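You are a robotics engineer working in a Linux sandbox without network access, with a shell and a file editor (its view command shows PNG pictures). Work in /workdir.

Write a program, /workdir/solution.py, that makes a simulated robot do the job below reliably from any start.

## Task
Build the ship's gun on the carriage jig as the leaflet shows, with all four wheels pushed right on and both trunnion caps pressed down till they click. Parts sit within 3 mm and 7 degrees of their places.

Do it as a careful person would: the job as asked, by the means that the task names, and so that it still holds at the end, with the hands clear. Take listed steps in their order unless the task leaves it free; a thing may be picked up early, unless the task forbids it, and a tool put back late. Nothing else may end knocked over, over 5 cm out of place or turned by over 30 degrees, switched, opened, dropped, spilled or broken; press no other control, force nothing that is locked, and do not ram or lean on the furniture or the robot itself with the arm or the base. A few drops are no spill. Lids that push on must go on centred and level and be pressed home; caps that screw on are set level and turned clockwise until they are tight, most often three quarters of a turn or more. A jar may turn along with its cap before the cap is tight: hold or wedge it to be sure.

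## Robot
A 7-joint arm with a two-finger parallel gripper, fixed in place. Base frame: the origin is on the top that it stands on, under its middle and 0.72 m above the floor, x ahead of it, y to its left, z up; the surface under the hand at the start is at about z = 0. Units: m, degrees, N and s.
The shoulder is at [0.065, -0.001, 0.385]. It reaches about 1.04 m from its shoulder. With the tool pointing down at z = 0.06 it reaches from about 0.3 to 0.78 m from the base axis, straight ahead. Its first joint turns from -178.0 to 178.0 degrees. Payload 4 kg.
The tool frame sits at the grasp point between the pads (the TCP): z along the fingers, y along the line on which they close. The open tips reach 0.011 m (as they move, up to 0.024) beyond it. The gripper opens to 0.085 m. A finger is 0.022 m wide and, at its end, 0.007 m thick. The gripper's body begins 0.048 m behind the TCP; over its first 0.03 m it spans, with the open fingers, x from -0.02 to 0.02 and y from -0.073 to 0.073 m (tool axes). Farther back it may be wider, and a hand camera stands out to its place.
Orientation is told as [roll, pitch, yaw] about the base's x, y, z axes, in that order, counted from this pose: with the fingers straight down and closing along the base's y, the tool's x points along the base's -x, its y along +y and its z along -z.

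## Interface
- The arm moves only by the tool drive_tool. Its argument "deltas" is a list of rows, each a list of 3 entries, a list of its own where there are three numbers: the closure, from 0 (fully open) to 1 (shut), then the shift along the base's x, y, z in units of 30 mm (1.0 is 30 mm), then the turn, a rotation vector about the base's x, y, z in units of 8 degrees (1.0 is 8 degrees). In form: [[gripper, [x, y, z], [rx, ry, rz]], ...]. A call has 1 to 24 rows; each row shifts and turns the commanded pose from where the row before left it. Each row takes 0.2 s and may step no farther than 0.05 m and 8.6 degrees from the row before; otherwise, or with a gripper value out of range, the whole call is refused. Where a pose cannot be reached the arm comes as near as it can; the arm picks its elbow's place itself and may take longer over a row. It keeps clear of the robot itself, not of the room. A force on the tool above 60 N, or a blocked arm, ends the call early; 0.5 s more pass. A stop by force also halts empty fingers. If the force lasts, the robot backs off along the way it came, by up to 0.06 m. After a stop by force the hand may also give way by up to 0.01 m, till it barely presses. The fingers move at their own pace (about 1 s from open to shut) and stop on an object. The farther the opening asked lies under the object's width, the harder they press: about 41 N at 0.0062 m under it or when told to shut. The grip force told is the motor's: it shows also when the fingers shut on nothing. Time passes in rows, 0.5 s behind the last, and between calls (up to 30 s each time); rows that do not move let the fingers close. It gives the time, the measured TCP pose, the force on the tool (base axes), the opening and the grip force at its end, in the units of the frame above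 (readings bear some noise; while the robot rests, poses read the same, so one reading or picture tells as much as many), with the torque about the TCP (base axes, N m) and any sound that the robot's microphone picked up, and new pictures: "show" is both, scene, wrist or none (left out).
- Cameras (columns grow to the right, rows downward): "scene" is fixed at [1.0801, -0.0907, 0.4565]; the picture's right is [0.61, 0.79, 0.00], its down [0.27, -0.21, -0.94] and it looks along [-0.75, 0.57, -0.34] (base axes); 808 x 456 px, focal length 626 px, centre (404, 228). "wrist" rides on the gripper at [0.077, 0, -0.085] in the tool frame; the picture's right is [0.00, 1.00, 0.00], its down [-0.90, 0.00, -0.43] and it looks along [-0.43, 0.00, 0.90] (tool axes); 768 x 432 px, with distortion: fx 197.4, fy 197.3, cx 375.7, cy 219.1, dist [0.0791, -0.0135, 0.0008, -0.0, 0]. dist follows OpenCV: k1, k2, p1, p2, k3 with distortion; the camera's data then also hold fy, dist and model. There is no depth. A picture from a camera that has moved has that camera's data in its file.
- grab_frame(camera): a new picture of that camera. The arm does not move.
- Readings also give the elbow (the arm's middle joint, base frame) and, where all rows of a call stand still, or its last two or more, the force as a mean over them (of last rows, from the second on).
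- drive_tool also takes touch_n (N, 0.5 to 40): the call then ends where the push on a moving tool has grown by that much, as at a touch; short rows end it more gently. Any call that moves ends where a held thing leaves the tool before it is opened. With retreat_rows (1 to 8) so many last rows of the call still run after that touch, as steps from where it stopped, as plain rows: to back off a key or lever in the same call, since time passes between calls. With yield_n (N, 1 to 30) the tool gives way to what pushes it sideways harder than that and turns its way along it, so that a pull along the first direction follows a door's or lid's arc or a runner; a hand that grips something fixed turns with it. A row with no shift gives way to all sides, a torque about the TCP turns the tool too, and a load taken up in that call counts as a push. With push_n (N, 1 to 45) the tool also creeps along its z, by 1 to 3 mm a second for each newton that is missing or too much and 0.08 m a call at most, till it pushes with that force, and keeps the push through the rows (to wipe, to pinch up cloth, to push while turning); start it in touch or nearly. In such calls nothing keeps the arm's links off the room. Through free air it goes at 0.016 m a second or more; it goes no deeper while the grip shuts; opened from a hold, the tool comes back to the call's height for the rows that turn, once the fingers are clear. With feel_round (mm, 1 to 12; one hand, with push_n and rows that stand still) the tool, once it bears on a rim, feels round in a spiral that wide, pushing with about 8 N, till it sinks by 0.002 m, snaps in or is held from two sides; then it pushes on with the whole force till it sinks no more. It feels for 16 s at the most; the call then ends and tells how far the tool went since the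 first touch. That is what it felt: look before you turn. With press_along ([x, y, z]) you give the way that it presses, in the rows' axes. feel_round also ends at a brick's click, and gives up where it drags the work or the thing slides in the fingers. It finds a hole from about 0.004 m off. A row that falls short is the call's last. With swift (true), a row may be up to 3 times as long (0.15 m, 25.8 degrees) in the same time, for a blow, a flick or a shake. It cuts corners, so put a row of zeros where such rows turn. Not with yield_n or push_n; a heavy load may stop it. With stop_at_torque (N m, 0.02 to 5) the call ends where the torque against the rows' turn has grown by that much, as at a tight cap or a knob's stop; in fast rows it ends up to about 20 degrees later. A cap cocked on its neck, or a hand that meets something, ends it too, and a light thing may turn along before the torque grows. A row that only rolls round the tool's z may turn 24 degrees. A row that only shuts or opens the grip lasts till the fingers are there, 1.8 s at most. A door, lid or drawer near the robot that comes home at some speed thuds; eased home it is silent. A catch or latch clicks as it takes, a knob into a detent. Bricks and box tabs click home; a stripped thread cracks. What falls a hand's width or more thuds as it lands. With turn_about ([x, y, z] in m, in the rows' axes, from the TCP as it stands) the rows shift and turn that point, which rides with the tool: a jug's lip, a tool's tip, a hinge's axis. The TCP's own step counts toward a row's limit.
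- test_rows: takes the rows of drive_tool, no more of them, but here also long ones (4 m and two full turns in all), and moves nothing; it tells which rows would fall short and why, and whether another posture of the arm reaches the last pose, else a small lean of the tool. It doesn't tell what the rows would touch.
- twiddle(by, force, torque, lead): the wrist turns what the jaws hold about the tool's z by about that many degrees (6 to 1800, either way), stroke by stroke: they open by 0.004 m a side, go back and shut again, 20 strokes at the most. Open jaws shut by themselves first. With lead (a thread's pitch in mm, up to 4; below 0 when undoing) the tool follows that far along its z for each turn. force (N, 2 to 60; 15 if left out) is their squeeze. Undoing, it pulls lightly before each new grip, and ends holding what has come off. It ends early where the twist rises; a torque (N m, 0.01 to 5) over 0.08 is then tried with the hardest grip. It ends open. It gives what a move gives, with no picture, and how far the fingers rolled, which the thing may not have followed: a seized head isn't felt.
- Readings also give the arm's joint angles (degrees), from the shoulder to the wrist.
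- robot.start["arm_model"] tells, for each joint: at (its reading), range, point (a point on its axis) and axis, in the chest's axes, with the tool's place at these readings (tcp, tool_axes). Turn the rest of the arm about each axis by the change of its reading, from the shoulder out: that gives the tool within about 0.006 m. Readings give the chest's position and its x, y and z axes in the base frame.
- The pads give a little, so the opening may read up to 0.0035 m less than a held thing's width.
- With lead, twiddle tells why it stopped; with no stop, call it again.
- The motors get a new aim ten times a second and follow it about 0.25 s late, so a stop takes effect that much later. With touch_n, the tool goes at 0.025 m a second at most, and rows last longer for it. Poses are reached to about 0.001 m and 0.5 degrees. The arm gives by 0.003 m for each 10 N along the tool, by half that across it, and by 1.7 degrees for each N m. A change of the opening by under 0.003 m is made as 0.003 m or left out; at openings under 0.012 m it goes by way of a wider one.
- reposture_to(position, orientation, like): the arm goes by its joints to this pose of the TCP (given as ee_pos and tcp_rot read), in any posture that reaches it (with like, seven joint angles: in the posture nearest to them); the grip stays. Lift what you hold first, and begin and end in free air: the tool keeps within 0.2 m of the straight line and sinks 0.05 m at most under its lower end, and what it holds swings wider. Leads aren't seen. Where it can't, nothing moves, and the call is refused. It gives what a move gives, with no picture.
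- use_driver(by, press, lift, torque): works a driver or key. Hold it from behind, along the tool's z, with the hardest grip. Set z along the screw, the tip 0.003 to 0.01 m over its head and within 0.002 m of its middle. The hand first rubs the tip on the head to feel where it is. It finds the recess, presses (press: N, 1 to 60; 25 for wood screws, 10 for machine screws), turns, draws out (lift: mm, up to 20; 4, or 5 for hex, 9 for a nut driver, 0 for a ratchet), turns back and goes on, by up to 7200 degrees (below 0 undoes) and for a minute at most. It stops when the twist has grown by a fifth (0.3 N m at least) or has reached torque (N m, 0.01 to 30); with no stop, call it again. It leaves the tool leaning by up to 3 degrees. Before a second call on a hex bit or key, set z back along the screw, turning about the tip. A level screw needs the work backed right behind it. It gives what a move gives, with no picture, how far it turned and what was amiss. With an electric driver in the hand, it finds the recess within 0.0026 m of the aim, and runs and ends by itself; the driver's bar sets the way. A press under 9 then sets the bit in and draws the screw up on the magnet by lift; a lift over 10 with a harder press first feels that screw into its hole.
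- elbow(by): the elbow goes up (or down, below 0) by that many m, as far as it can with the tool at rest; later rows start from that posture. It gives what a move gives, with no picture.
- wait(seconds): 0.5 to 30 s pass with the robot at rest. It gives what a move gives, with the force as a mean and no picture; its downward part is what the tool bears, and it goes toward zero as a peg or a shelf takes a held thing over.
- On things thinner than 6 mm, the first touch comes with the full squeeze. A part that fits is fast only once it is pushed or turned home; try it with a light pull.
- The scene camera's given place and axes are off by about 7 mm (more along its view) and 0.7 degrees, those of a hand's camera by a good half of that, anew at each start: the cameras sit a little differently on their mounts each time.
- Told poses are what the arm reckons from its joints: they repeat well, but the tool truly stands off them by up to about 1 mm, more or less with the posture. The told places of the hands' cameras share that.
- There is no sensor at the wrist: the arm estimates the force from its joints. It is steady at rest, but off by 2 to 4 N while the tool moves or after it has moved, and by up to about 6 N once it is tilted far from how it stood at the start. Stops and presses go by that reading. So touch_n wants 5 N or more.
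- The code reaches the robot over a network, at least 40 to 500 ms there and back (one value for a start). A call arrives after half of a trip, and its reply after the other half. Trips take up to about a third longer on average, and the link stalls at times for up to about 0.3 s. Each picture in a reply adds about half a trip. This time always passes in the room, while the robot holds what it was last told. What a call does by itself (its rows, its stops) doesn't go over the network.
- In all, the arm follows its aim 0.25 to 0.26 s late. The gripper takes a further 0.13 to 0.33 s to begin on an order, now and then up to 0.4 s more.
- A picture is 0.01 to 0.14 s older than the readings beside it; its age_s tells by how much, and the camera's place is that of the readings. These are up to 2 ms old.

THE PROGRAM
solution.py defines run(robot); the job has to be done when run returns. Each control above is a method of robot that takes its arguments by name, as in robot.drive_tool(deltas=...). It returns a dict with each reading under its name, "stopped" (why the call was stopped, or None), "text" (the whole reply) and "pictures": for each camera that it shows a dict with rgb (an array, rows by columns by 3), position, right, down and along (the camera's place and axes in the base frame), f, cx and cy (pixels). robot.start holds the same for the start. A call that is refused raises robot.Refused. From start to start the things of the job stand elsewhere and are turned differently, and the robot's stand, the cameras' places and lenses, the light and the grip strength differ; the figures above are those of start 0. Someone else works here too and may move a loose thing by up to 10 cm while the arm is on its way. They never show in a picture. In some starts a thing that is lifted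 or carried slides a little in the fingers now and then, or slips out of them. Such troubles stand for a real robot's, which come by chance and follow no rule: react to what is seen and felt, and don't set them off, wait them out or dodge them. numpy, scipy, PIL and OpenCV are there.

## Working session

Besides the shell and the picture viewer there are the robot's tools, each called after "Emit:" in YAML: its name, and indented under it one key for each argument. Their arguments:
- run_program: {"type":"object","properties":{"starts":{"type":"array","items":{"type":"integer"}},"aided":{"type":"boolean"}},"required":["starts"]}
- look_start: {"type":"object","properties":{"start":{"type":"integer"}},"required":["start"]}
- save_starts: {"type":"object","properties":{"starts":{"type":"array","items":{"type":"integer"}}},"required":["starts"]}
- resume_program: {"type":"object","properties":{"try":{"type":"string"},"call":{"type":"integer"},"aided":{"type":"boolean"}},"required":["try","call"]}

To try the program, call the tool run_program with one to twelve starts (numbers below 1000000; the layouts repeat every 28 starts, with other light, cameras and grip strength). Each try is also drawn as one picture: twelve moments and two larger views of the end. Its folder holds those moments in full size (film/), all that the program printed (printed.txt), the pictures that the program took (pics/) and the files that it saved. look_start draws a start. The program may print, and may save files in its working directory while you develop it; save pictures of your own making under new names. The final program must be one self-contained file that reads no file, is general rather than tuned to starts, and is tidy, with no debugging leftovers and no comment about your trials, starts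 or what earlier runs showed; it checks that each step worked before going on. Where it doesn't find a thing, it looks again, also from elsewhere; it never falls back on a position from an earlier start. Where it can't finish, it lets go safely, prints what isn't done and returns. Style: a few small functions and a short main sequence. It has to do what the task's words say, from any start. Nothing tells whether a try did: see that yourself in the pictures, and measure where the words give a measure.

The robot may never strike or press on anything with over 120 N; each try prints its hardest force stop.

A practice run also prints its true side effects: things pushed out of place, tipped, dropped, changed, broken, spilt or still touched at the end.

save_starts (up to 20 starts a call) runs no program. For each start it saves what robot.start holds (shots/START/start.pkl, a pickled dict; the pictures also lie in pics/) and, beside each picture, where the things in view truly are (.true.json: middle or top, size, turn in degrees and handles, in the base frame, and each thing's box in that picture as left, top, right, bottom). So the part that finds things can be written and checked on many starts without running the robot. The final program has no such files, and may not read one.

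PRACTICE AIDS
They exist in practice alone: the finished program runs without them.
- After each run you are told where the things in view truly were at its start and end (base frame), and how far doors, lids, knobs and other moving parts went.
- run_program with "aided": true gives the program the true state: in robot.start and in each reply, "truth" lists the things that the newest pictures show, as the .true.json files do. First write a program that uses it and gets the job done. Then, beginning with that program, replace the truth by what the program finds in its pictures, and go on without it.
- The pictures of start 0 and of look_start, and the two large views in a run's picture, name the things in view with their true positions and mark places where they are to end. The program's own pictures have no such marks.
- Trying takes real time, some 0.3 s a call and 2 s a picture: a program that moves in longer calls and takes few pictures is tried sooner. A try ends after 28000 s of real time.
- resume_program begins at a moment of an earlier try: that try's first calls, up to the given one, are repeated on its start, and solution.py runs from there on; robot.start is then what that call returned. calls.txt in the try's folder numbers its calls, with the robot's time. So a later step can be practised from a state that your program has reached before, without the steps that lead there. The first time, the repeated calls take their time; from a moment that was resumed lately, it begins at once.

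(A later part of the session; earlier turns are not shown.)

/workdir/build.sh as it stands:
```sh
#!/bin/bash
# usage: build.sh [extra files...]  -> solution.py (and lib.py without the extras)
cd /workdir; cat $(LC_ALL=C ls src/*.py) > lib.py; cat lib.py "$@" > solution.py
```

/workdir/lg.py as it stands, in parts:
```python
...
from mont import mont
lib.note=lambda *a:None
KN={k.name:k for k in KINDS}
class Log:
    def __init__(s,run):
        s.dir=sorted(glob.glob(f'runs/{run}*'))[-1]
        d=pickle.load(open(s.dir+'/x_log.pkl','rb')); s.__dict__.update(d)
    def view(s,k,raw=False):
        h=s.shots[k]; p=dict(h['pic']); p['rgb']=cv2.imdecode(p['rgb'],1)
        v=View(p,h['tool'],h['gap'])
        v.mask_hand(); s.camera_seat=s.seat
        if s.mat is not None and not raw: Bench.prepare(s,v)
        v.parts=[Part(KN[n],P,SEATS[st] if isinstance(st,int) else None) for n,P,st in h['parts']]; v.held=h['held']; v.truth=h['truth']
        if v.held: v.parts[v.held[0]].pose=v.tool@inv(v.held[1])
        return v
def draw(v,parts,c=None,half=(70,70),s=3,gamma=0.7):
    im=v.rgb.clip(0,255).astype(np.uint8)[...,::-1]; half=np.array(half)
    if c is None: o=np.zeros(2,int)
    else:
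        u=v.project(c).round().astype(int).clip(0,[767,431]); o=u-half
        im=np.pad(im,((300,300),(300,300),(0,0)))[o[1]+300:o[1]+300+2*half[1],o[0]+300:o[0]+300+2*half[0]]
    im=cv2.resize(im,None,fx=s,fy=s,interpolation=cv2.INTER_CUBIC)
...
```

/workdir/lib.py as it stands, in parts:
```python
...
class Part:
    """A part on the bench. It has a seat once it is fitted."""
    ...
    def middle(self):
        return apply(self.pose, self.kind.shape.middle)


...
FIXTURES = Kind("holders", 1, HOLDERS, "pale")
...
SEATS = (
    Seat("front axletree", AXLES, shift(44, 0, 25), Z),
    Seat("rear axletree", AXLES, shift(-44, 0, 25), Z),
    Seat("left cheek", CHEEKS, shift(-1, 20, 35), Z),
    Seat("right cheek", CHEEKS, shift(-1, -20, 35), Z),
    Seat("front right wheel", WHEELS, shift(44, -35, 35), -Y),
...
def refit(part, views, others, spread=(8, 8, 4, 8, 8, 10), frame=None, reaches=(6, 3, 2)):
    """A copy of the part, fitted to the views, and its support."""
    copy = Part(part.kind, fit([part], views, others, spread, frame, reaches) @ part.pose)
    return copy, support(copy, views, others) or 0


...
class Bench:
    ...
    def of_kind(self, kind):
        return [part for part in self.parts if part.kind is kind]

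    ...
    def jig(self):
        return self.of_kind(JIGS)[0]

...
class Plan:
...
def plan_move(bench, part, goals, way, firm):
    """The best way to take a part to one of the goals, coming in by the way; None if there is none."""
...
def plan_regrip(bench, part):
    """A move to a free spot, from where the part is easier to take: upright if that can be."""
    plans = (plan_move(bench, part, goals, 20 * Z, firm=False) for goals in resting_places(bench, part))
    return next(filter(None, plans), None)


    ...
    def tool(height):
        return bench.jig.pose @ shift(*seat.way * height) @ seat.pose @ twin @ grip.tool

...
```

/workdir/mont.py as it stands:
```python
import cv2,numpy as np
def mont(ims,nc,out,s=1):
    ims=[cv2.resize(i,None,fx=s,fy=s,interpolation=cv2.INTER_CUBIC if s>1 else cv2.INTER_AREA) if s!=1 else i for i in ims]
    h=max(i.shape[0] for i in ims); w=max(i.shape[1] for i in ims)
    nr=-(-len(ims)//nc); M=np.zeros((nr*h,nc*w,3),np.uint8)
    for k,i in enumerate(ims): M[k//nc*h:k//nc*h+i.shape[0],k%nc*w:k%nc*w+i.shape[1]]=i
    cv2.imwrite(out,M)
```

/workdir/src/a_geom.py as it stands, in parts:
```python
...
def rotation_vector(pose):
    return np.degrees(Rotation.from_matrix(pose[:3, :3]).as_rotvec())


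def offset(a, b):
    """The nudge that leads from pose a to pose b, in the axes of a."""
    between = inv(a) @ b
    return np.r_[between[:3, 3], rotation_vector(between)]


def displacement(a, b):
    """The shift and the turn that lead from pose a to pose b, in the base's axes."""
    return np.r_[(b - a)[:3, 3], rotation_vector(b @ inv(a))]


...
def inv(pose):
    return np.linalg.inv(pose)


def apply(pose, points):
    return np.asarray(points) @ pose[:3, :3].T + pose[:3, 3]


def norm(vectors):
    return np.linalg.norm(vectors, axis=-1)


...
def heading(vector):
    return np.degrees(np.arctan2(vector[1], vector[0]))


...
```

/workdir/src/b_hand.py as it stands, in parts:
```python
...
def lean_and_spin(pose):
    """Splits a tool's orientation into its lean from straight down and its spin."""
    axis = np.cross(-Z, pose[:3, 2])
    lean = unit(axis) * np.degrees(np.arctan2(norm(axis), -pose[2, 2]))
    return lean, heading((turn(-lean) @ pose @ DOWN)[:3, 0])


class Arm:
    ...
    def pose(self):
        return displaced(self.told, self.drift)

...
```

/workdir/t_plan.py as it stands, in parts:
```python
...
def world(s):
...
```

```bash
cd /workdir && export OMP_NUM_THREADS=1 OPENBLAS_NUM_THREADS=1 && python3 - <<'E'
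s=open('t_plan.py').read()
i=s.index('STEPS=')
s=s[:i]+'''lib.note=lambda *a:None
def lean(P): return round(norm(lean_and_spin(P)[0]))
if __name__=='__main__':
  for s in map(int,sys.argv[1:]):
    b=world(s); jig=b.jig; o=f'{s}:'; t0=time.time()
    for seat in SEATS:
      kind=seat.kind
      for _ in range(3):
        loose=[p for p in b.of_kind(kind) if p.seat is None]
        if not loose: break
        goals=[jig.pose@seat.pose@t for t in kind.twins]
        plans=[(plan_move(b,p,goals,jig.pose[:3,:3]@seat.way*(kind.entry+18),True),p) for p in loose]
        plan,p=min(plans,key=lambda p:p[0].cost if p[0] else np.inf); tag=''
        if plan is None: plan=plan_regrip(b,p); tag='R'
        if plan is None: o+=f' {kind.name[:2]}:NONE{p.middle[:2].round()}'; p.pose=goals[0]; p.seat=seat; break
        if tag or plan.cost>4: o+=f" {tag}{kind.name[:2]}:{plan.cost:.1f}/{lean(p.pose@plan.twin@plan.grip.tool)}/{lean(plan.goal@plan.grip.tool)}"
        p.pose=plan.goal
        if not tag: p.seat=seat; break
    print(o,f'{time.time()-t0:.0f}s',b.board[:2,3].round(),round(heading(b.board[:3,0])),flush=True)
'''
open('t_plan.py','w').write(s)
E
./build.sh dbg.py; (timeout 550 python3 t_plan.py $(seq 0 2 27) > /tmp/a.txt 2>&1 &  timeout 550 python3 t_plan.py $(seq 1 2 27) > /tmp/b.txt 2>&1; wait); cat /tmp/a.txt /tmp/b.txt | sort -n
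```

```text
0: Rtr:4.1/15/15 Rtr:5.5/15/15 5s [390. 400.] 90
1: Rtr:4.1/15/15 Rtr:4.8/15/15 5s [290. 450.] 90
2: Rax:1.8/0/0 Rax:12.5/45/45 Rtr:4.1/15/15 Rtr:4.8/15/15 7s [290. 450.] 90
3: Rtr:4.8/15/15 Rtr:7.6/23/23 6s [340. 450.] 90
4: ax:6.8/23/23 Rax:7.8/35/35 Rwh:15.9/45/45 4s [400. 440.] -180
5: tr:4.2/15/15 Rtr:4.2/15/15 4s [340. 400.] 90
6: Rtr:3.1/8/8 Rtr:4.1/15/15 5s [240. 450.] 90
7: Rtr:4.1/15/15 Rtr:4.9/15/15 6s [290. 450.] 90
8: Rax:12.7/45/45 Rax:15.4/35/55 Rtr:3.1/8/8 Rtr:4.1/15/15 7s [240. 450.] 90
9: qu:6.1/23/23 2s [400. 440.] 180
10: Rtr:3.1/8/8 Rtr:4.1/15/15 6s [240. 450.] 90
11: Rax:0.5/0/0 Rax:14.8/45/45 tr:4.2/15/15 Rtr:4.2/15/15 5s [340. 400.] 90
12: ax:9.2/30/30 Rax:10.3/36/45 ba:7.2/0/20 3s [400. 440.] 180
13: ba:7.9/25/23 Rtr:4.1/15/15 4s [290. 450.] 90
14: ax:5.7/15/23 tr:4.3/15/15 3s [290. 400.] 90
15: 2s [523. -42.] 135
16: tr:4.3/15/15 3s [290. 400.] 90
17: ba:NONE[142. 335.] 3s [400. 440.] 180
18: 3s [ 450. -240.] 0
19: Rqu:14.7/35/55 tr:4.2/15/15 Rtr:4.2/15/15 4s [340. 400.] 90
20: Rax:15.5/35/55 tr:4.3/15/15 3s [290. 400.] 90
21: Rtr:3.1/8/8 Rtr:4.3/15/15 5s [240. 450.] 90
22: tr:4.2/15/15 Rtr:4.2/15/15 4s [340. 400.] 90
23: Rax:12.5/45/45 Rtr:3.1/8/8 Rtr:4.3/15/15 5s [240. 450.] 90
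24: tr:4.2/15/15 Rtr:4.2/15/15 4s [340. 400.] 90
25: 3s [488.  78.] 45
26: tr:4.2/15/15 Rtr:4.2/15/15 4s [340. 400.] 90
27: Rax:10.0/36/35 Rqu:6.4/30/30 3s [400. 340.] 180
```

```bash
cd /workdir && for s in 1 7; do echo == $s; grep -v "kept\|  at\|  jig\|check" runs/018_start$s/printed.txt | cut -c1-200 | tail -50; done
```

```text
== 1
 24 p11  ['jig', 'cheek', 'cheek', 'barrel', 'quoin', 'trunnion cap', 'trunnion cap', 'axletree', 'axletree', 'wheel', 'wheel', 'wheel', 'wheel']
 24 p11  plan front axletree 0.72 [  0.0   0.0 -36.3   0.0   0.0 -90.0] 28 28
 45 p14  picked axletree [ 0.1 -0.2 -0.9  0.2 -0.2 -0.3] 14.10 44.10
the front axletree is not in its place
 83 p29  ['jig', 'cheek', 'cheek', 'barrel', 'quoin', 'trunnion cap', 'trunnion cap', 'axletree', 'axletree', 'wheel', 'wheel', 'wheel', 'wheel']
 83 p29  plan front axletree 0.56 [  0.0   0.0 -38.0   0.0   0.0 -90.0] 28 28
103 p32  picked axletree [ 0.1 -0.5 -0.3  0.3 -0.2 -0.1] 14.10 44.10
117 p37  plan rear axletree 0.72 [  0.0   0.0 -36.3   0.0   0.0 -90.0] 28 28
133 p40  picked axletree [ 0.1 -0.2  0.2 -0.2  0.1 -0.2] 14.10 43.60
152 p45  plan left cheek 0.00 [-14.0   0.0 -43.5   0.0   0.0 180.0] 23 23
166 p48  picked cheek [ 0.1 -0.3 -1.0 -0.0 -0.0 -0.3] 9.20 43.70
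180 p53  plan right cheek 0.18 [-14.0   0.0 -43.5   0.0   0.0 180.0] 23 23
194 p56  picked cheek [-0.3  0.5 -0.0  0.1  0.4 -0.1] 8.90 43.40
208 p61  plan front right wheel 1.89 [ -0.0   8.8 -15.3   7.9  -7.9  89.8] 45 45
225 p64  picked wheel [ 0.2 -0.2 -0.5 -0.2  0.2  0.4] 30.70 44.10
247 p70  plan rear right wheel 2.34 [ -0.0   9.2 -17.8   7.9  -7.9  89.8] 45 45
268 p73  picked wheel [-0.4  0.2 -0.8 -0.2 -0.1 -0.1] 30.70 44.10
290 p79  plan front left wheel 1.83 [ -0.0   8.8 -15.3   7.9   7.9 -89.8] 45 45
309 p82  picked wheel [ 0.2 -0.1  0.1 -0.1  0.1 -0.1] 30.70 43.30
325 p88  plan rear left wheel 2.31 [ -0.0   9.2 -17.8   7.9   7.9 -89.8] 45 45
345 p91  picked wheel [ 0.4 -0.1 -0.1 -0.0  0.1  0.2] 30.70 43.60
360 p97  plan quoin 0.60 [ 11.0   0.0 -37.2   0.0   0.0 180.0] 36 36
the fingers missed the quoin
405 p110   lost quoin 0.00
405 p110 ['jig', 'cheek*', 'cheek*', 'barrel', 'trunnion cap', 'trunnion cap', 'axletree*', 'axletree*', 'wheel*', 'wheel*', 'wheel*', 'wheel*', 'quoin']
405 p110 plan quoin 0.60 [ 11.0   0.0 -37.2   0.0   0.0 180.0] 36 36
422 p113 picked quoin [-0.3  0.6 -0.2 -0.0  0.1 -0.2] 21.80 44.20
442 p118 plan barrel 0.32 [ 59.5   0.0 -16.0   0.0   0.0 180.0] 40.50 40.50
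463 p121 picked barrel [-0.2  0.2 -0.2  0.0 -0.3  0.0] 27.40 43.10
there is no way to take the trunnion cap
504 p136 ['jig', 'cheek*', 'cheek*', 'barrel*', 'trunnion cap', 'trunnion cap', 'axletree*', 'axletree*', 'wheel*', 'wheel*', 'wheel*', 'wheel*', 'quoin']
there is no way to take the quoin
526 p146 ['jig', 'cheek*', 'cheek*', 'barrel*', 'trunnion cap', 'trunnion cap', 'axletree*', 'axletree*', 'wheel*', 'wheel*', 'wheel*', 'wheel*', 'quoin']
there is no way to take the quoin
548 p156 ['jig', 'cheek*', 'cheek*', 'barrel*', 'trunnion cap', 'trunnion cap', 'axletree*', 'axletree*', 'wheel*', 'wheel*', 'wheel*', 'wheel*', 'quoin']
there is no way to take the quoin
570 p166 ['jig', 'cheek*', 'cheek*', 'barrel*', 'trunnion cap', 'trunnion cap', 'axletree*', 'axletree*', 'wheel*', 'wheel*', 'wheel*', 'wheel*', 'quoin']
the quoin could not be fitted
Not fitted: quoin, left trunnion cap, right trunnion cap
real 736 cpu 106 calls 571 pics 166
== 7
 24 p11  ['jig', 'cheek', 'cheek', 'barrel', 'quoin', 'trunnion cap', 'trunnion cap', 'axletree', 'axletree', 'wheel', 'wheel', 'wheel', 'wheel']
 24 p11  plan front axletree 0.72 [  0.0   0.0 -36.3   0.0   0.0 -90.0] 28 28
 29 p13    lost axletree 0.00
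the axletree is not where it was
 51 p23  ['jig', 'cheek', 'cheek', 'barrel', 'quoin', 'trunnion cap', 'trunnion cap', 'axletree', 'wheel', 'wheel', 'wheel', 'wheel', 'axletree']
 51 p23  plan front axletree 0.72 [  0.0   0.0 -36.3   0.0   0.0 -90.0] 28 28
 74 p26  picked axletree [-0.4 -0.7  0.2 -0.1  0.0  0.0] 14.10 39.90
 93 p31  plan rear axletree 1.23 [  0.0   0.0 -36.3   0.0   0.0 -90.0] 28 28
110 p34  picked axletree [-0.5 -0.5 -0.1 -0.2 -0.2  0.0] 14.10 38.50
135 p40  plan left cheek 0.00 [-14.0   0.0 -43.5   0.0   0.0 180.0] 23 23
150 p43  picked cheek [-0.2  0.2  0.0 -0.2  0.3  0.0] 8.90 38.70
170 p48  plan right cheek 0.19 [-14.0   0.0 -43.5   0.0   0.0 180.0] 23 23
186 p51  picked cheek [ 0.5  0.1 -0.7  0.2 -0.1 -0.1] 8.90 39.00
206 p56  plan front right wheel 2.56 [ -0.0   9.2 -17.8   7.9  -7.9  89.8] 45 45
228 p59  picked wheel [ 0.5 -0.2 -0.2 -0.2  0.5 -0.2] 30.70 38.70
247 p65  plan rear right wheel 2.31 [ -0.0   9.2 -17.8   7.9  -7.9  89.8] 45 45
262 p68  picked wheel [ 0.1 -0.2 -0.1  0.3  0.1 -0.0] 30.70 38.70
280 p74  plan front left wheel 2.78 [ -0.0   8.8 -15.3   7.9   7.9 -89.8] 45 45
302 p77  picked wheel [ 0.3  0.1 -0.5  0.1 -0.2  0.1] 30.70 38.50
320 p83  plan rear left wheel 2.83 [  0.0  -6.0 -16.6   0.0   0.0 -90.0] 45 45
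no clear way
342 p93    lost wheel 0
376 p109 ['jig', 'cheek*', 'cheek*', 'barrel', 'quoin', 'trunnion cap', 'trunnion cap', 'axletree*', 'wheel*', 'wheel*', 'wheel', 'axletree*', 'wheel*']
376 p109 plan rear left wheel 2.83 [  0.0  -6.0 -16.6   0.0   0.0 -90.0] 45 45
394 p112 picked wheel [-0.1 -0.3  0.3 -0.2 -0.0 -0.0] 31.40 38.50
414 p118 plan quoin 2.77 [ 11.0   0.0 -37.2   0.0   0.0   0.0] 36 36
427 p121 picked quoin [ 0.1  0.3  0.2 -0.1 -0.0 -0.1] 21.80 38.10
447 p126 plan barrel 0.31 [ 59.5   0.0 -16.0   0.0   0.0 180.0] 40.50 40.50
463 p129 picked barrel [-0.3  0.1 -0.3 -0.2 -0.2  0.2] 27.40 38.50
there is no way to take the trunnion cap
502 p144 ['jig', 'cheek*', 'cheek*', 'barrel*', 'quoin*', 'trunnion cap', 'trunnion cap', 'axletree*', 'wheel*', 'wheel*', 'wheel*', 'axletree*', 'wheel*']
there is no way to take the trunnion cap
524 p154   lost wheel 0
554 p168 ['jig', 'cheek*', 'cheek*', 'barrel*', 'quoin*', 'trunnion cap', 'trunnion cap', 'axletree*', 'wheel*', 'wheel*', 'wheel*', 'axletree*', 'wheel*']
there is no way to take the trunnion cap
577 p178 ['jig', 'cheek*', 'cheek*', 'barrel*', 'quoin*', 'trunnion cap', 'trunnion cap', 'axletree*', 'wheel*', 'wheel*', 'wheel*', 'axletree*', 'wheel*']
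there is no way to take the trunnion cap
599 p188 ['jig', 'cheek*', 'cheek*', 'barrel*', 'quoin*', 'trunnion cap', 'trunnion cap', 'axletree*', 'wheel*', 'wheel*', 'wheel*', 'axletree*', 'wheel*']
there is no way to take the trunnion cap
the left trunnion cap could not be fitted
Not fitted: left trunnion cap, right trunnion cap
real 751 cpu 111 calls 600 pics 188
```

```bash
cd /workdir && export OMP_NUM_THREADS=1 OPENBLAS_NUM_THREADS=1 && python3 - <<'E'
from lg import *
for run in ('018_start0','018_start1','018_start6','018_start7'):
    L=Log(run); last=None
    print(run, L.board[:3,3].round(1), heading(L.board[:3,0]))
    for k,h in enumerate(L.shots):
        cur=[offset(L.board,P).round(1).tolist() for n,P,st in h['parts'] if n=='trunnion cap']
        if cur!=last and not h['held']: print(k,cur)
        last=cur
E
```

```text
018_start0 [389.4 400.8   9. ] 89.99352136205168
0 []
11 [[275.1, -95.7, 8.6, -10.3, 6.6, -0.5], [275.1, -39.9, 7.0, -0.0, 0.0, 0.2]]
96 [[275.3, -95.6, 8.1, -8.3, 6.2, -0.5], [275.0, -40.0, 7.0, 0.0, -0.0, 0.0]]
114 [[274.9, -95.0, 7.0, 0.0, -0.0, 179.7], [275.0, -40.0, 7.0, 0.0, -0.0, 0.0]]
116 [[274.9, -95.0, 7.0, 0.0, -0.0, 179.9], [275.0, -40.0, 7.0, 0.0, -0.0, 0.0]]
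119 [[-100.0, -70.0, 0.0, 0.0, 0.0, 60.0], [275.0, -40.0, 7.0, 0.0, -0.0, 0.0]]
121 [[-99.0, -71.3, 0.0, 0.0, -0.0, -119.8], [275.0, -40.0, 7.0, 0.0, -0.0, 0.0]]
123 [[-99.1, -71.3, 0.0, -0.0, 0.0, -119.8], [275.0, -40.0, 7.0, 0.0, -0.0, 0.0]]
127 [[32.0, 57.2, 82.0, 0.0, -0.0, -0.5], [275.0, -40.0, 7.0, 0.0, -0.0, 0.0]]
129 [[32.2, 57.0, 82.0, 0.0, -0.0, -0.7], [275.0, -40.0, 7.0, 0.0, 0.0, -180.0]]
131 [[32.2, 57.0, 82.0, 0.0, -0.0, -0.7], [274.9, -40.0, 7.0, 0.0, 0.0, -179.7]]
134 [[32.2, 57.0, 82.0, 0.0, -0.0, -0.7], [-100.0, -70.0, 0.0, 0.0, 0.0, 60.0]]
136 [[32.2, 57.0, 82.0, 0.0, -0.0, -0.7], [-98.0, -69.5, 0.1, -11.3, -1.9, 59.0]]
138 [[32.2, 57.0, 82.0, 0.0, -0.0, -0.7], [-97.9, -69.6, 0.1, -11.9, -2.0, 59.0]]
139 [[32.2, 57.0, 82.0, 0.0, -0.0, -0.7], [-99.1, -69.3, 0.0, -0.0, 0.0, 60.1]]
141 [[32.2, 57.0, 82.0, 0.0, -0.0, -0.7], [-99.3, -69.1, 0.0, 0.0, 0.0, 60.2]]
145 [[32.3, 56.9, 82.0, 0.0, -0.0, -0.7], [31.9, 16.9, 81.9, 0.0, -0.0, -0.7]]
147 [[32.4, 57.1, 82.0, 0.0, -0.0, -0.6], [32.0, 17.1, 81.9, 0.0, -0.0, -0.6]]
018_start1 [289.8 449.2   9. ] 89.95329612089569
0 []
11 [[275.0, -94.5, 15.2, -1.1, -171.0, 15.8], [276.2, -39.8, 16.7, -1.1, -163.0, -0.2]]
29 [[275.3, -94.7, 14.7, -1.7, -170.7, 11.5], [276.1, -40.0, 16.7, -0.9, -163.0, -0.1]]
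110 [[275.5, -94.8, 14.3, -0.9, -171.5, 11.0], [276.2, -39.8, 16.7, -1.0, -163.0, -0.2]]
136 [[275.3, -94.6, 14.7, -0.7, -170.7, 11.3], [276.1, -40.0, 16.7, -0.6, -163.0, -0.1]]
146 [[275.3, -94.8, 14.8, -0.9, -171.0, 9.9], [275.9, -40.0, 16.7, -0.6, -163.0, -0.1]]
156 [[275.1, -94.6, 15.1, -0.9, -170.8, 12.0], [276.0, -39.7, 16.7, -1.7, -163.0, -0.3]]
018_start6 [239.4 450.3   9. ] 89.98486373473784
0 []
11 [[275.2, -95.1, 7.0, -0.0, 0.0, 0.1], [275.3, -40.0, 7.0, -0.0, 0.0, 0.5]]
34 [[275.0, -95.1, 7.0, -0.0, 0.0, -0.6], [275.0, -39.9, 7.0, 0.0, -0.0, 0.1]]
018_start7 [290.6 448.2   9. ] 89.92659081939938
0 []
11 [[275.1, -94.9, 15.0, -1.6, -170.8, 9.6], [276.1, -39.9, 16.7, -0.6, -163.0, -0.1]]
23 [[275.9, -94.7, 16.7, -3.7, -163.0, -0.5], [275.8, -39.8, 16.7, -1.6, -163.0, -0.2]]
93 [[275.7, -94.8, 16.7, -1.8, -163.0, -0.2], [275.8, -40.1, 16.8, 1.0, -163.0, 0.1]]
109 [[276.0, -94.8, 16.7, -1.7, -163.0, -0.2], [275.3, -40.5, 14.4, 1.4, -171.2, -10.2]]
144 [[275.3, -94.6, 15.0, -0.3, -170.0, 11.2], [275.9, -39.9, 16.7, -0.6, -163.0, -0.1]]
154 [[275.4, -94.7, 14.5, -0.6, -170.8, 9.8], [275.7, -39.9, 16.7, -0.8, -163.0, -0.1]]
168 [[275.6, -94.8, 13.9, -0.3, -172.0, 8.8], [276.0, -39.8, 16.7, -2.9, -163.0, -0.4]]
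178 [[275.3, -95.0, 12.1, -0.2, -179.2, 10.4], [275.8, -39.8, 16.7, -2.8, -163.0, -0.4]]
```

```bash
cd /workdir && sed -n 1,32p runs/018_start1/printed.txt | cut -c1-220; echo; grep -n -B12 -A3 "no clear way" runs/018_start7/printed.txt | cut -c1-220
```

```text
 24 p11  ['jig', 'cheek', 'cheek', 'barrel', 'quoin', 'trunnion cap', 'trunnion cap', 'axletree', 'axletree', 'wheel', 'wheel', 'wheel', 'wheel']
 24 p11  plan front axletree 0.72 [  0.0   0.0 -36.3   0.0   0.0 -90.0] 28 28
 45 p14  picked axletree [ 0.1 -0.2 -0.9  0.2 -0.2 -0.3] 14.10 44.10
 46 p15    kept [-0.1  0.2 -0.1 -0.2 -0.4  0.1] 0.43 slid [ 0.2  0.2 -0.5 -0.2 -0.2  0.1] 0.43 TRUE [ 0.0  0.5 -0.2 -0.2]
 49 p16    kept [ 0.3  0.9 -0.0 -0.2 -0.3 -0.1] 0.59 slid [ 0.5  0.9 -0.3 -0.2 -0.3 -0.1] 0.59 TRUE [ 1.2  1.2 -0.9 -0.4]
 51 p17    kept [ 0.5 -0.1  0.1  0.1  0.2  0.0] 0.57 slid [ 0.5 -0.1  0.1  0.1  0.0  0.1] 0.57 TRUE [ 1.0 -0.6 -0.1 -0.2]
 51 p17    jig [-0.1  0.5  0.5] 0.55 (0, 0, 0)
 54 p17    at [ 0.2 -0.4 11.5] [-1.6  0.3 -0.1]
 55 p17    at [0.1 0.9 1.9] [-2.9 -3.9 10.2]
 61 p19    jig [-0.0 -0.6 -0.5] 0.66 (0, 0, 0)
 61 p19    check front axletree [-0.0  2.0  1.3 -4.2 -0.0  0.3] 0.73
the front axletree is not in its place
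 83 p29    jig [ 0.1  0.2 -0.0] 0.67 (0, 0, 0)
 83 p29  ['jig', 'cheek', 'cheek', 'barrel', 'quoin', 'trunnion cap', 'trunnion cap', 'axletree', 'axletree', 'wheel', 'wheel', 'wheel', 'wheel']
 83 p29  plan front axletree 0.56 [  0.0   0.0 -38.0   0.0   0.0 -90.0] 28 28
103 p32  picked axletree [ 0.1 -0.5 -0.3  0.3 -0.2 -0.1] 14.10 44.10
104 p33    kept [-0.4  0.8 -0.1 -0.2  0.0 -0.0] 0.57 slid [-0.2  0.8 -0.5 -0.1  0.6 -0.1] 0.57 TRUE [-0.4  0.5 -0.9  0.8]
107 p34    kept [ 0.0  0.1  0.0 -0.1  0.3  0.0] 0.57 slid [ 0.1  0.1 -0.1 -0.0  0.4  0.0] 0.57 TRUE [ 0.4  0.3 -0.7  0.8]
109 p35    kept [-0.2  0.4 -0.1  0.1 -0.1  0.0] 0.60 slid [-0.1  0.4 -0.3  0.1  0.1  0.0] 0.60 TRUE [ 0.3  0.7 -0.2  0.8]
109 p35    jig [-0.3  0.7  0.5] 0.53 (0, 0, 0)
110 p35    at [ 0.1 -0.1 11.6] [0.6 0.0 1.5]
111 p35    at [ 0.0 -0.1  1.2] [-2.8 -2.3  9.7]
117 p37    jig [-0.0 -0.8 -0.5] 0.66 (0, 0, 0)
117 p37    check front axletree [ 0.1  0.4 -0.1  0.0 -0.0  0.2] 0.74
117 p37  plan rear axletree 0.72 [  0.0   0.0 -36.3   0.0   0.0 -90.0] 28 28
133 p40  picked axletree [ 0.1 -0.2  0.2 -0.2  0.1 -0.2] 14.10 43.60
134 p41    kept [-0.3  0.6 -0.0 -0.1 -0.6  0.1] 0.50 slid [-0.4  0.6  0.2 -0.1 -1.0  0.1] 0.50 TRUE [-0.2  0.1 -0.3 -0.2]
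137 p42    kept [ 0.4  0.2  0.0 -0.1  0.1 -0.1] 0.56 slid [ 0.4  0.2 -0.1 -0.1  0.2 -0.1] 0.56 TRUE [ 0.5  0.6 -0.5  0.9]
139 p43    kept [ 0.2 -0.1 -0.1  0.1 -0.3  0.1] 0.55 slid [ 0.4 -0.1 -0.4  0.1 -0.2  0.1] 0.55 TRUE [ 0.8 -0.2 -0.4  0.7]
139 p43    jig [0.1 0.4 0.0] 0.59 (0, 0, 0)
145 p43    at [-0.2  0.1 11.2] [-1.6  1.6  0.4]
146 p43    at [0.1 0.1 0.1] [-1.2 -1.4  7.6]

74-280 p74  plan front left wheel 2.78 [ -0.0   8.8 -15.3   7.9   7.9 -89.8] 45 45
75-302 p77  picked wheel [ 0.3  0.1 -0.5  0.1 -0.2  0.1] 30.70 38.50
76-303 p78    kept [ 0.1 -0.4 -0.0  0.1  0.1 -0.1] 0.72 slid [ 0.6 -0.5 -0.9  0.1 -0.1 -0.1] 0.74 TRUE [-0.3 -1.0 -0.3  0.9]
77-307 p79    kept [ 0.5  1.2  0.0 -0.2  0.3  0.3] 0.68 slid [ 0.8  1.2 -0.4 -0.2  0.2  0.3] 0.69 TRUE [0.1 1.0 0.3 0.7]
78-309 p80    kept [ 0.4  0.2  0.0 -0.0  0.1  0.0] 0.73 slid [ 0.8  0.2 -0.6 -0.0 -0.2  0.1] 0.74 TRUE [0.3 0.0 0.2 0.2]
79-309 p80    jig [-0.1  0.1  0.0] 0.65 (0, 0, 0)
80-312 p80    at [-0.2 16.3  0.3] [ 0.3  1.3 -1.6]
81-314 p81    jig [ 0.2 -0.3 -0.2] 0.62 (0, 0, 0)
82-314 p81    at [-0.1 -0.4  0.5] [-5.9  0.4  0.9]
83-320 p83    jig [0.0 0.1 0.0] 0.65 (0, 0, 0)
84-320 p83    check front left wheel [ 0.2 -0.2 -0.0 -0.4  0.0  0.1] 0.73
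85-320 p83  plan rear left wheel 2.83 [  0.0  -6.0 -16.6   0.0   0.0 -90.0] 45 45
86:no clear way
87-342 p93    jig [0.1 0.0 0.0] 0.66 (0, 0, 0)
88-342 p93    check right cheek [ 0.2 -0.0 -0.0  0.2 -0.0 -0.1] 0.75
89-342 p93    check left cheek [-0.1  0.1  0.1  0.2 -0.1  0.0] 0.79
```

```bash
cd /workdir && cat runs/018_start6/printed.txt | cut -c1-210 | head -90
```

```text
 23 p11  ['jig', 'cheek', 'cheek', 'barrel', 'quoin', 'trunnion cap', 'trunnion cap', 'axletree', 'axletree', 'wheel', 'wheel', 'wheel', 'wheel']
 23 p11  plan front axletree 0.72 [  0.0   0.0 -36.3   0.0   0.0 -90.0] 28 28
 41 p14  picked axletree [-0.7 -0.0  0.4  0.0  0.0 -0.3] 14.00 36.80
 42 p15    kept [-0.1  0.5 -0.1  0.1 -0.5  0.0] 0.66 slid [ 0.0  0.5 -0.3  0.1 -0.5  0.0] 0.67 TRUE [-0.0  0.3 -0.3 -0.1]
 45 p16    kept [ 0.2 -0.9  0.0  0.0  0.3  0.1] 0.68 slid [ 0.2 -0.9  0.1  0.0  0.3  0.1] 0.67 TRUE [ 0.0 -0.6  0.6 -0.4]
 47 p17    kept [-0.3  0.2  0.0 -0.2  0.1 -0.0] 0.66 slid [-0.4  0.2  0.3 -0.1  0.1 -0.1] 0.67 TRUE [-0.2  0.0  0.5 -0.2]
 47 p17    jig [-0.1  0.5  0.4] 0.61 (0, 0, 0)
 51 p17    at [ 0.2 -0.0 11.8] [-1.0  0.1 -0.8]
 52 p17    at [ 0.2 -0.2  2.8] [-2.6 -3.0  9.3]
 54 p18    kept [ 0.1 -0.1 -0.0  0.1 -0.1  0.0] 0.67 slid [ 0.1 -0.1 -0.2  0.1 -0.0  0.0] 0.67 TRUE [ 0.5  0.1  0.6 -0.2]
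 54 p18    jig [0.0 0.0 0.1] 0.57 (0, 0, 0)
 60 p18    at [ 0.3  0.2 11.1] [-0.8  0.1  0.2]
 61 p18    at [0.4 0.3 3.0] [-2.1  0.0  1.0]
 62 p18    at [-0.9  0.6  0.7] [3.0 2.6 7.3]
 68 p20    jig [-1.0  0.2 -0.1] 0.75 (0, 0, 0)
 68 p20    check front axletree [ 0.1  0.1  0.0  0.2 -0.1 -0.9] 0.79
 68 p20  plan rear axletree 1.04 [  0.0   0.0 -38.0   0.0   0.0 -90.0] 28 28
 90 p23  picked axletree [ 0.0  0.3 -0.5  0.0 -0.0 -0.4] 14.00 36.70
 91 p24    kept [-0.1 -0.4 -0.0  0.0 -0.3  0.0] 0.58 slid [-0.1 -0.4  0.1 -0.0 -0.5  0.1] 0.58 TRUE [ 0.1  0.2 -0.1 -0.0]
 93 p24  !! [0.2171, 0.3261, 0.1172] [-1.5, 0.3, -1.0] stopped in row 6: the held thing left the tool; the commanded pose is now the measured one 
the axletree slipped out of the fingers
115 p34    jig [ 0.1  0.2 -0.3] 0.70 (0, 0, 0)
115 p34    check front axletree [ 0.0  0.1  0.1  0.2 -0.2 -0.5] 0.76
115 p34  ['jig', 'cheek', 'cheek', 'barrel', 'quoin', 'trunnion cap', 'trunnion cap', 'axletree*', 'wheel', 'wheel', 'wheel', 'wheel', 'axletree']
115 p34  plan rear axletree 0.84 [  0.0   0.0 -38.0   0.0   0.0 -90.0] 28 28
131 p37  picked axletree [-0.0  0.3  0.8 -0.3 -0.1 -0.0] 14.00 37.10
132 p38    kept [-0.2 -0.8 -0.1  0.3 -0.4  0.1] 0.59 slid [-0.1 -0.8 -0.5  0.3 -0.2  0.1] 0.60 TRUE [ 0.2 -0.7 -0.2 -0.3]
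135 p39    kept [-0.7  0.6 -0.0  0.1 -0.3 -0.1] 0.63 slid [-0.8  0.6  0.0  0.1 -0.2 -0.1] 0.64 TRUE [-0.7  1.1 -0.2 -0.1]
137 p40    kept [ 0.5 -0.2  0.1  0.1  0.4  0.1] 0.62 slid [ 0.4 -0.2  0.2  0.1  0.3  0.1] 0.63 TRUE [ 0.3 -0.5  0.3 -0.4]
137 p40    jig [ 0.0  0.4 -0.3] 0.63 (0, 0, 0)
138 p40    at [ 0.2  0.4 11.5] [-0.1  1.7  0.9]
139 p40    at [0.3 0.8 2.0] [-3.1 -2.3 13.1]
141 p41    kept [-0.3  0.0  0.1 -0.1  0.8 -0.0] 0.61 slid [-0.3  0.1 -0.2 -0.2  1.6 -0.1] 0.65 TRUE [-0.4  0.2  0.1  1.8]
141 p41    jig [ 0.1 -0.1  0.0] 0.63 (0, 0, 0)
148 p41    at [ 0.2  0.0 12.0] [-1.8  0.7 -1.3]
149 p41    at [-0.1 -0.6  0.0] [-0.2 -1.1  5.1]
149 p41    at [-0.1 -0.6  0.0] [-0.2 -1.1  5.1]
155 p43    jig [-0.1 -0.5  0.5] 0.68 (0, 0, 0)
155 p43    check rear axletree [-0.1  0.1  0.1  0.1 -0.0 -0.0] 0.79
155 p43  plan left cheek 0.09 [-14.0   0.0 -43.5   0.0   0.0 180.0] 23 23
172 p46  picked cheek [ 0.3  0.1  0.4 -0.1  0.0 -0.0] 8.80 36.20
173 p47    kept [ 0.0 -0.7 -0.1 -0.3 -0.2  0.0] 0.63 slid [ 0.1 -0.7 -0.4 -0.3 -0.1  0.0] 0.64 TRUE [ 0.0 -1.0 -0.8 -0.1]
176 p48    kept [-0.1  0.1  0.0  0.3 -0.3  0.2] 0.38 slid [-0.2  0.3  3.9  0.4  0.0  0.1] 0.69 TRUE [ 0.1  0.0  4.2 -0.3]
178 p49    kept [ 0.1 -0.0 -0.2 -0.0 -0.1 -0.1] 0.67 slid [ 0.4 -0.0 -0.7 -0.0  0.1 -0.1] 0.70 TRUE [ 0.3 -0.0 -0.3  0.7]
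178 p49    jig [-0.2  0.1 -0.2] 0.59 (0, 0, 0)
185 p49    at [-0.6 -0.4 11.2] [ 0.2  1.1 -1.0]
186 p49    at [-0.6 -0.5 -0.1] [-1.4  1.2  4.9]
192 p51    jig [ 0.1 -0.5  0.3] 0.63 (0, 0, 0)
192 p51    check left cheek [-0.3 -0.4  0.1  0.0  0.0 -0.1] 0.74
192 p51  plan right cheek 0.39 [-14.6   0.0 -43.4  12.6   0.0 179.6] 23 23
205 p54  picked cheek [ 0.2 -0.1 -0.1 -0.0  0.2  0.1] 8.80 36.70
206 p55    kept [-0.1 -0.5 -0.2 -0.4 -0.2  0.0] 0.63 slid [ 0.0 -0.5 -0.5 -0.3 -0.0 -0.0] 0.66 TRUE [-0.1 -0.8 -0.8  0.9]
209 p56    kept [ 0.0 -0.0  0.0  0.4  0.2 -0.2] 0.63 slid [ 0.0 -0.0 -0.1  0.4  0.2 -0.3] 0.63 TRUE [ 0.4 -0.4 -0.3  0.9]
211 p57    kept [-0.2  0.0 -0.1  0.0  0.0  0.0] 0.63 slid [-0.2 -0.0 -0.3 -0.0  0.2  0.0] 0.63 TRUE [ 0.5  0.5 -0.9  0.6]
211 p57    jig [ 0.9 -2.2 -3.2] 0.09 (-12, -12, -8)
the jig is not where it was
213 p58    kept [-0.7  0.5 -0.0  0.0  0.1  0.1] 0.75 slid [-0.8  0.5  0.1  0.0  0.2  0.1] 0.75 TRUE [-1.1  0.6 -0.3 -0.3]
242 p70    jig [ 1.0 -2.2 -3.1] 0.09 (-12, -12, -8)
the jig is not where it was
264 p80    jig [ 1.0 -2.2 -3.1] 0.09 (-12, -12, -8)
the jig is not where it was
286 p90    jig [ 1.1 -2.2 -3.0] 0.09 (-12, -12, -8)
the jig is not where it was
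308 p100   jig [ 1.6 -2.3 -3.1] 0.09 (-12, -12, -8)
the jig is not where it was
330 p110   jig [ 1.4 -2.3 -3.0] 0.09 (-12, -12, -8)
the jig is not where it was
352 p120   jig [ 1.5 -2.3 -3.0] 0.09 (-12, -12, -8)
the jig is not where it was
374 p130   jig [ 1.5 -2.3 -2.9] 0.09 (-12, -12, -8)
the jig is not where it was
396 p140   jig [ 1.5 -2.3 -3.1] 0.09 (-12, -12, -8)
the jig is not where it was
the right cheek could not be fitted
Not fitted: right cheek, front right wheel, rear right wheel, front left wheel, rear left wheel, quoin, barrel, left trunnion cap, right trunnion cap
real 696 cpu 206 calls 397 pics 140
```

```bash
cd /workdir && export OMP_NUM_THREADS=1 OPENBLAS_NUM_THREADS=1 && python3 - <<'E'
from lg import *
L=Log('018_start6')
for ks in ((14,15,16,17),(37,38,39,40),(46,47,48),(54,55,56)):
  g0=None
  for k in ks:
    v=L.view(k); p=v.parts[v.held[0]]; o=[Part(FIXTURES,L.board)]+[q for q in v.parts if q is not p]
    if g0 is None: g0=v.held[1]
    p.pose=v.tool@inv(g0)
    out=[]
    for spread in ((3,3,0.01,1,1,1),(0.01,3,5,1,1,1),(3,3,5,3,3,3)):
        q,s=refit(p,[v],o,spread,v.tool,(6,3,2,2))
        R=v.tool[:3,:3].T
        out.append(str(np.r_[R@(q.middle-p.middle),R@rotation_vector(q.pose@inv(p.pose))].round(1))+f'{s:.2f}')
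    print(k,offset(v.tool,v.camera)[:3].round(2),displacement(L.shots[k]['tool'],v.tool).round(1),*out)
ims=[]
for k in (37,38,39,40):
    v=L.view(k); ims.append(draw(v,[],apply(v.tool,(0,0,20)),(70,60),4))
mont(ims,2,'v/a.png')
E
```

```text
14 [ 70.57   0.17 -80.48] [-0.2  0.4 -0.4 -0.1 -0.1 -0. ] [-0.1  0.5  0.   0.2 -0.7  0. ]0.66 [-0.1  0.5 -0.2  0.2 -0.3  0. ]0.66 [ 0.   0.5 -0.3  0.3 -0.5  0. ]0.67
15 [ 70.56  -0.61 -79.85] [-0.5 -0.1 -0.1  0.  -0.2 -0. ] [ 0.1 -0.4  0.   0.  -0.2  0.1]0.67 [-0.1 -0.4  0.2  0.1 -0.2  0.1]0.67 [ 0.1 -0.4  0.   0.1 -0.2  0.1]0.67
16 [ 70.06  -0.44 -79.65] [-0.4  0.   0.1  0.  -0.1 -0. ] [-0.2 -0.1  0.  -0.1 -0.   0. ]0.67 [-0.1 -0.1 -0.  -0.1 -0.3  0.1]0.65 [-0.3 -0.1  0.2 -0.1 -0.1  0.1]0.67
17 [ 70.37  -0.56 -79.92] [-0.4 -0.  -0.1  0.  -0.1 -0. ] [-0.2 -0.2  0.   0.1 -0.3  0.1]0.66 [-0.  -0.2 -0.2  0.1 -0.1  0.1]0.67 [-0.1 -0.2 -0.2  0.1 -0.1  0.1]0.67
37 [ 71.21  -1.03 -80.13] [-0.1 -0.5 -0.2  0.1 -0.  -0. ] [-0.3 -0.8 -0.   0.3 -0.4  0.1]0.58 [-0.1 -0.8 -0.5  0.3 -0.1  0.1]0.60 [-0.1 -0.8 -0.5  0.5 -0.2  0.1]0.60
38 [ 70.26  -0.38 -80.06] [-0.3  0.1 -0.2 -0.  -0.2 -0. ] [-1.1 -0.2 -0.   0.3 -0.6  0. ]0.64 [-0.4 -0.2 -0.6  0.3 -0.9  0. ]0.57 [-1.  -0.2 -0.2  0.6 -0.5  0.1]0.64
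39 [ 70.66  -0.46 -79.66] [-0.6 -0.1 -0.  -0.  -0.2 -0. ] [-0.5 -0.4 -0.   0.4 -0.3  0.1]0.62 [-0.3 -0.4  0.1  0.3 -0.7  0.1]0.61 [-0.5 -0.4  0.1  0.6 -0.4  0.2]0.62
40 [ 70.36  -0.66 -79.93] [-0.4  0.  -0.1 -0.  -0.2 -0. ] [-0.9 -0.4 -0.   0.2  1.   0.1]0.65 [ 0.1 -0.4 -0.6  0.1  0.2  0.1]0.51 [-0.8 -0.4 -0.2  0.3  1.2  0.1]0.65
46 [ 71.36  -0.9  -80.35] [-0.1 -0.5 -0.3  0.1  0.  -0. ] [ 0.  -0.7 -0.1 -0.3 -0.3  0. ]0.63 [ 0.  -0.7 -0.2 -0.3  0.1  0. ]0.63 [ 0.1 -0.7 -0.4 -0.3 -0.1  0. ]0.64
47 [ 71.16  -0.53 -79.72] [-0.  -0.6  0.   0.1  0.1 -0. ] [ 0.1 -0.5  0.3  0.1  1.   0.2]0.48 [-0.  -0.4  3.6  0.1 -0.1  0.1]0.69 [-0.2 -0.4  3.7  0.1 -0.2  0.1]0.69
48 [ 71.52  -0.8  -80.36] [-0.1 -0.6 -0.3  0.1  0.1 -0. ] [ 0.4 -0.5  0.4  0.   1.4  0.1]0.53 [-0.  -0.5  3.4  0.1 -0.1  0. ]0.68 [ 0.2 -0.5  3.   0.1 -0.1  0. ]0.70
54 [ 71.2   -0.79 -79.99] [-0.1 -0.3 -0.2  0.1  0.  -0. ] [-0.1 -0.5 -0.  -0.4 -0.2 -0. ]0.62 [-0.  -0.5 -0.5 -0.3 -0.  -0. ]0.66 [ 0.  -0.5 -0.5 -0.4 -0.  -0. ]0.66
55 [ 71.36  -0.83 -80.  ] [-0.2 -0.8 -0.2  0.1  0.   0. ] [-0.2 -0.5 -0.   0.  -0.  -0.2]0.63 [ 0.  -0.5 -0.3  0.   0.1 -0.2]0.63 [-0.  -0.5 -0.3  0.   0.1 -0.2]0.63
56 [ 70.99  -0.84 -80.3 ] [-0.2 -0.6 -0.3  0.1  0.   0. ] [-0.5 -0.6  0.   0.   0.  -0.2]0.63 [ 0.  -0.6 -0.7  0.   0.  -0.2]0.64 [-0.2 -0.6 -0.5  0.   0.2 -0.2]0.64
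```

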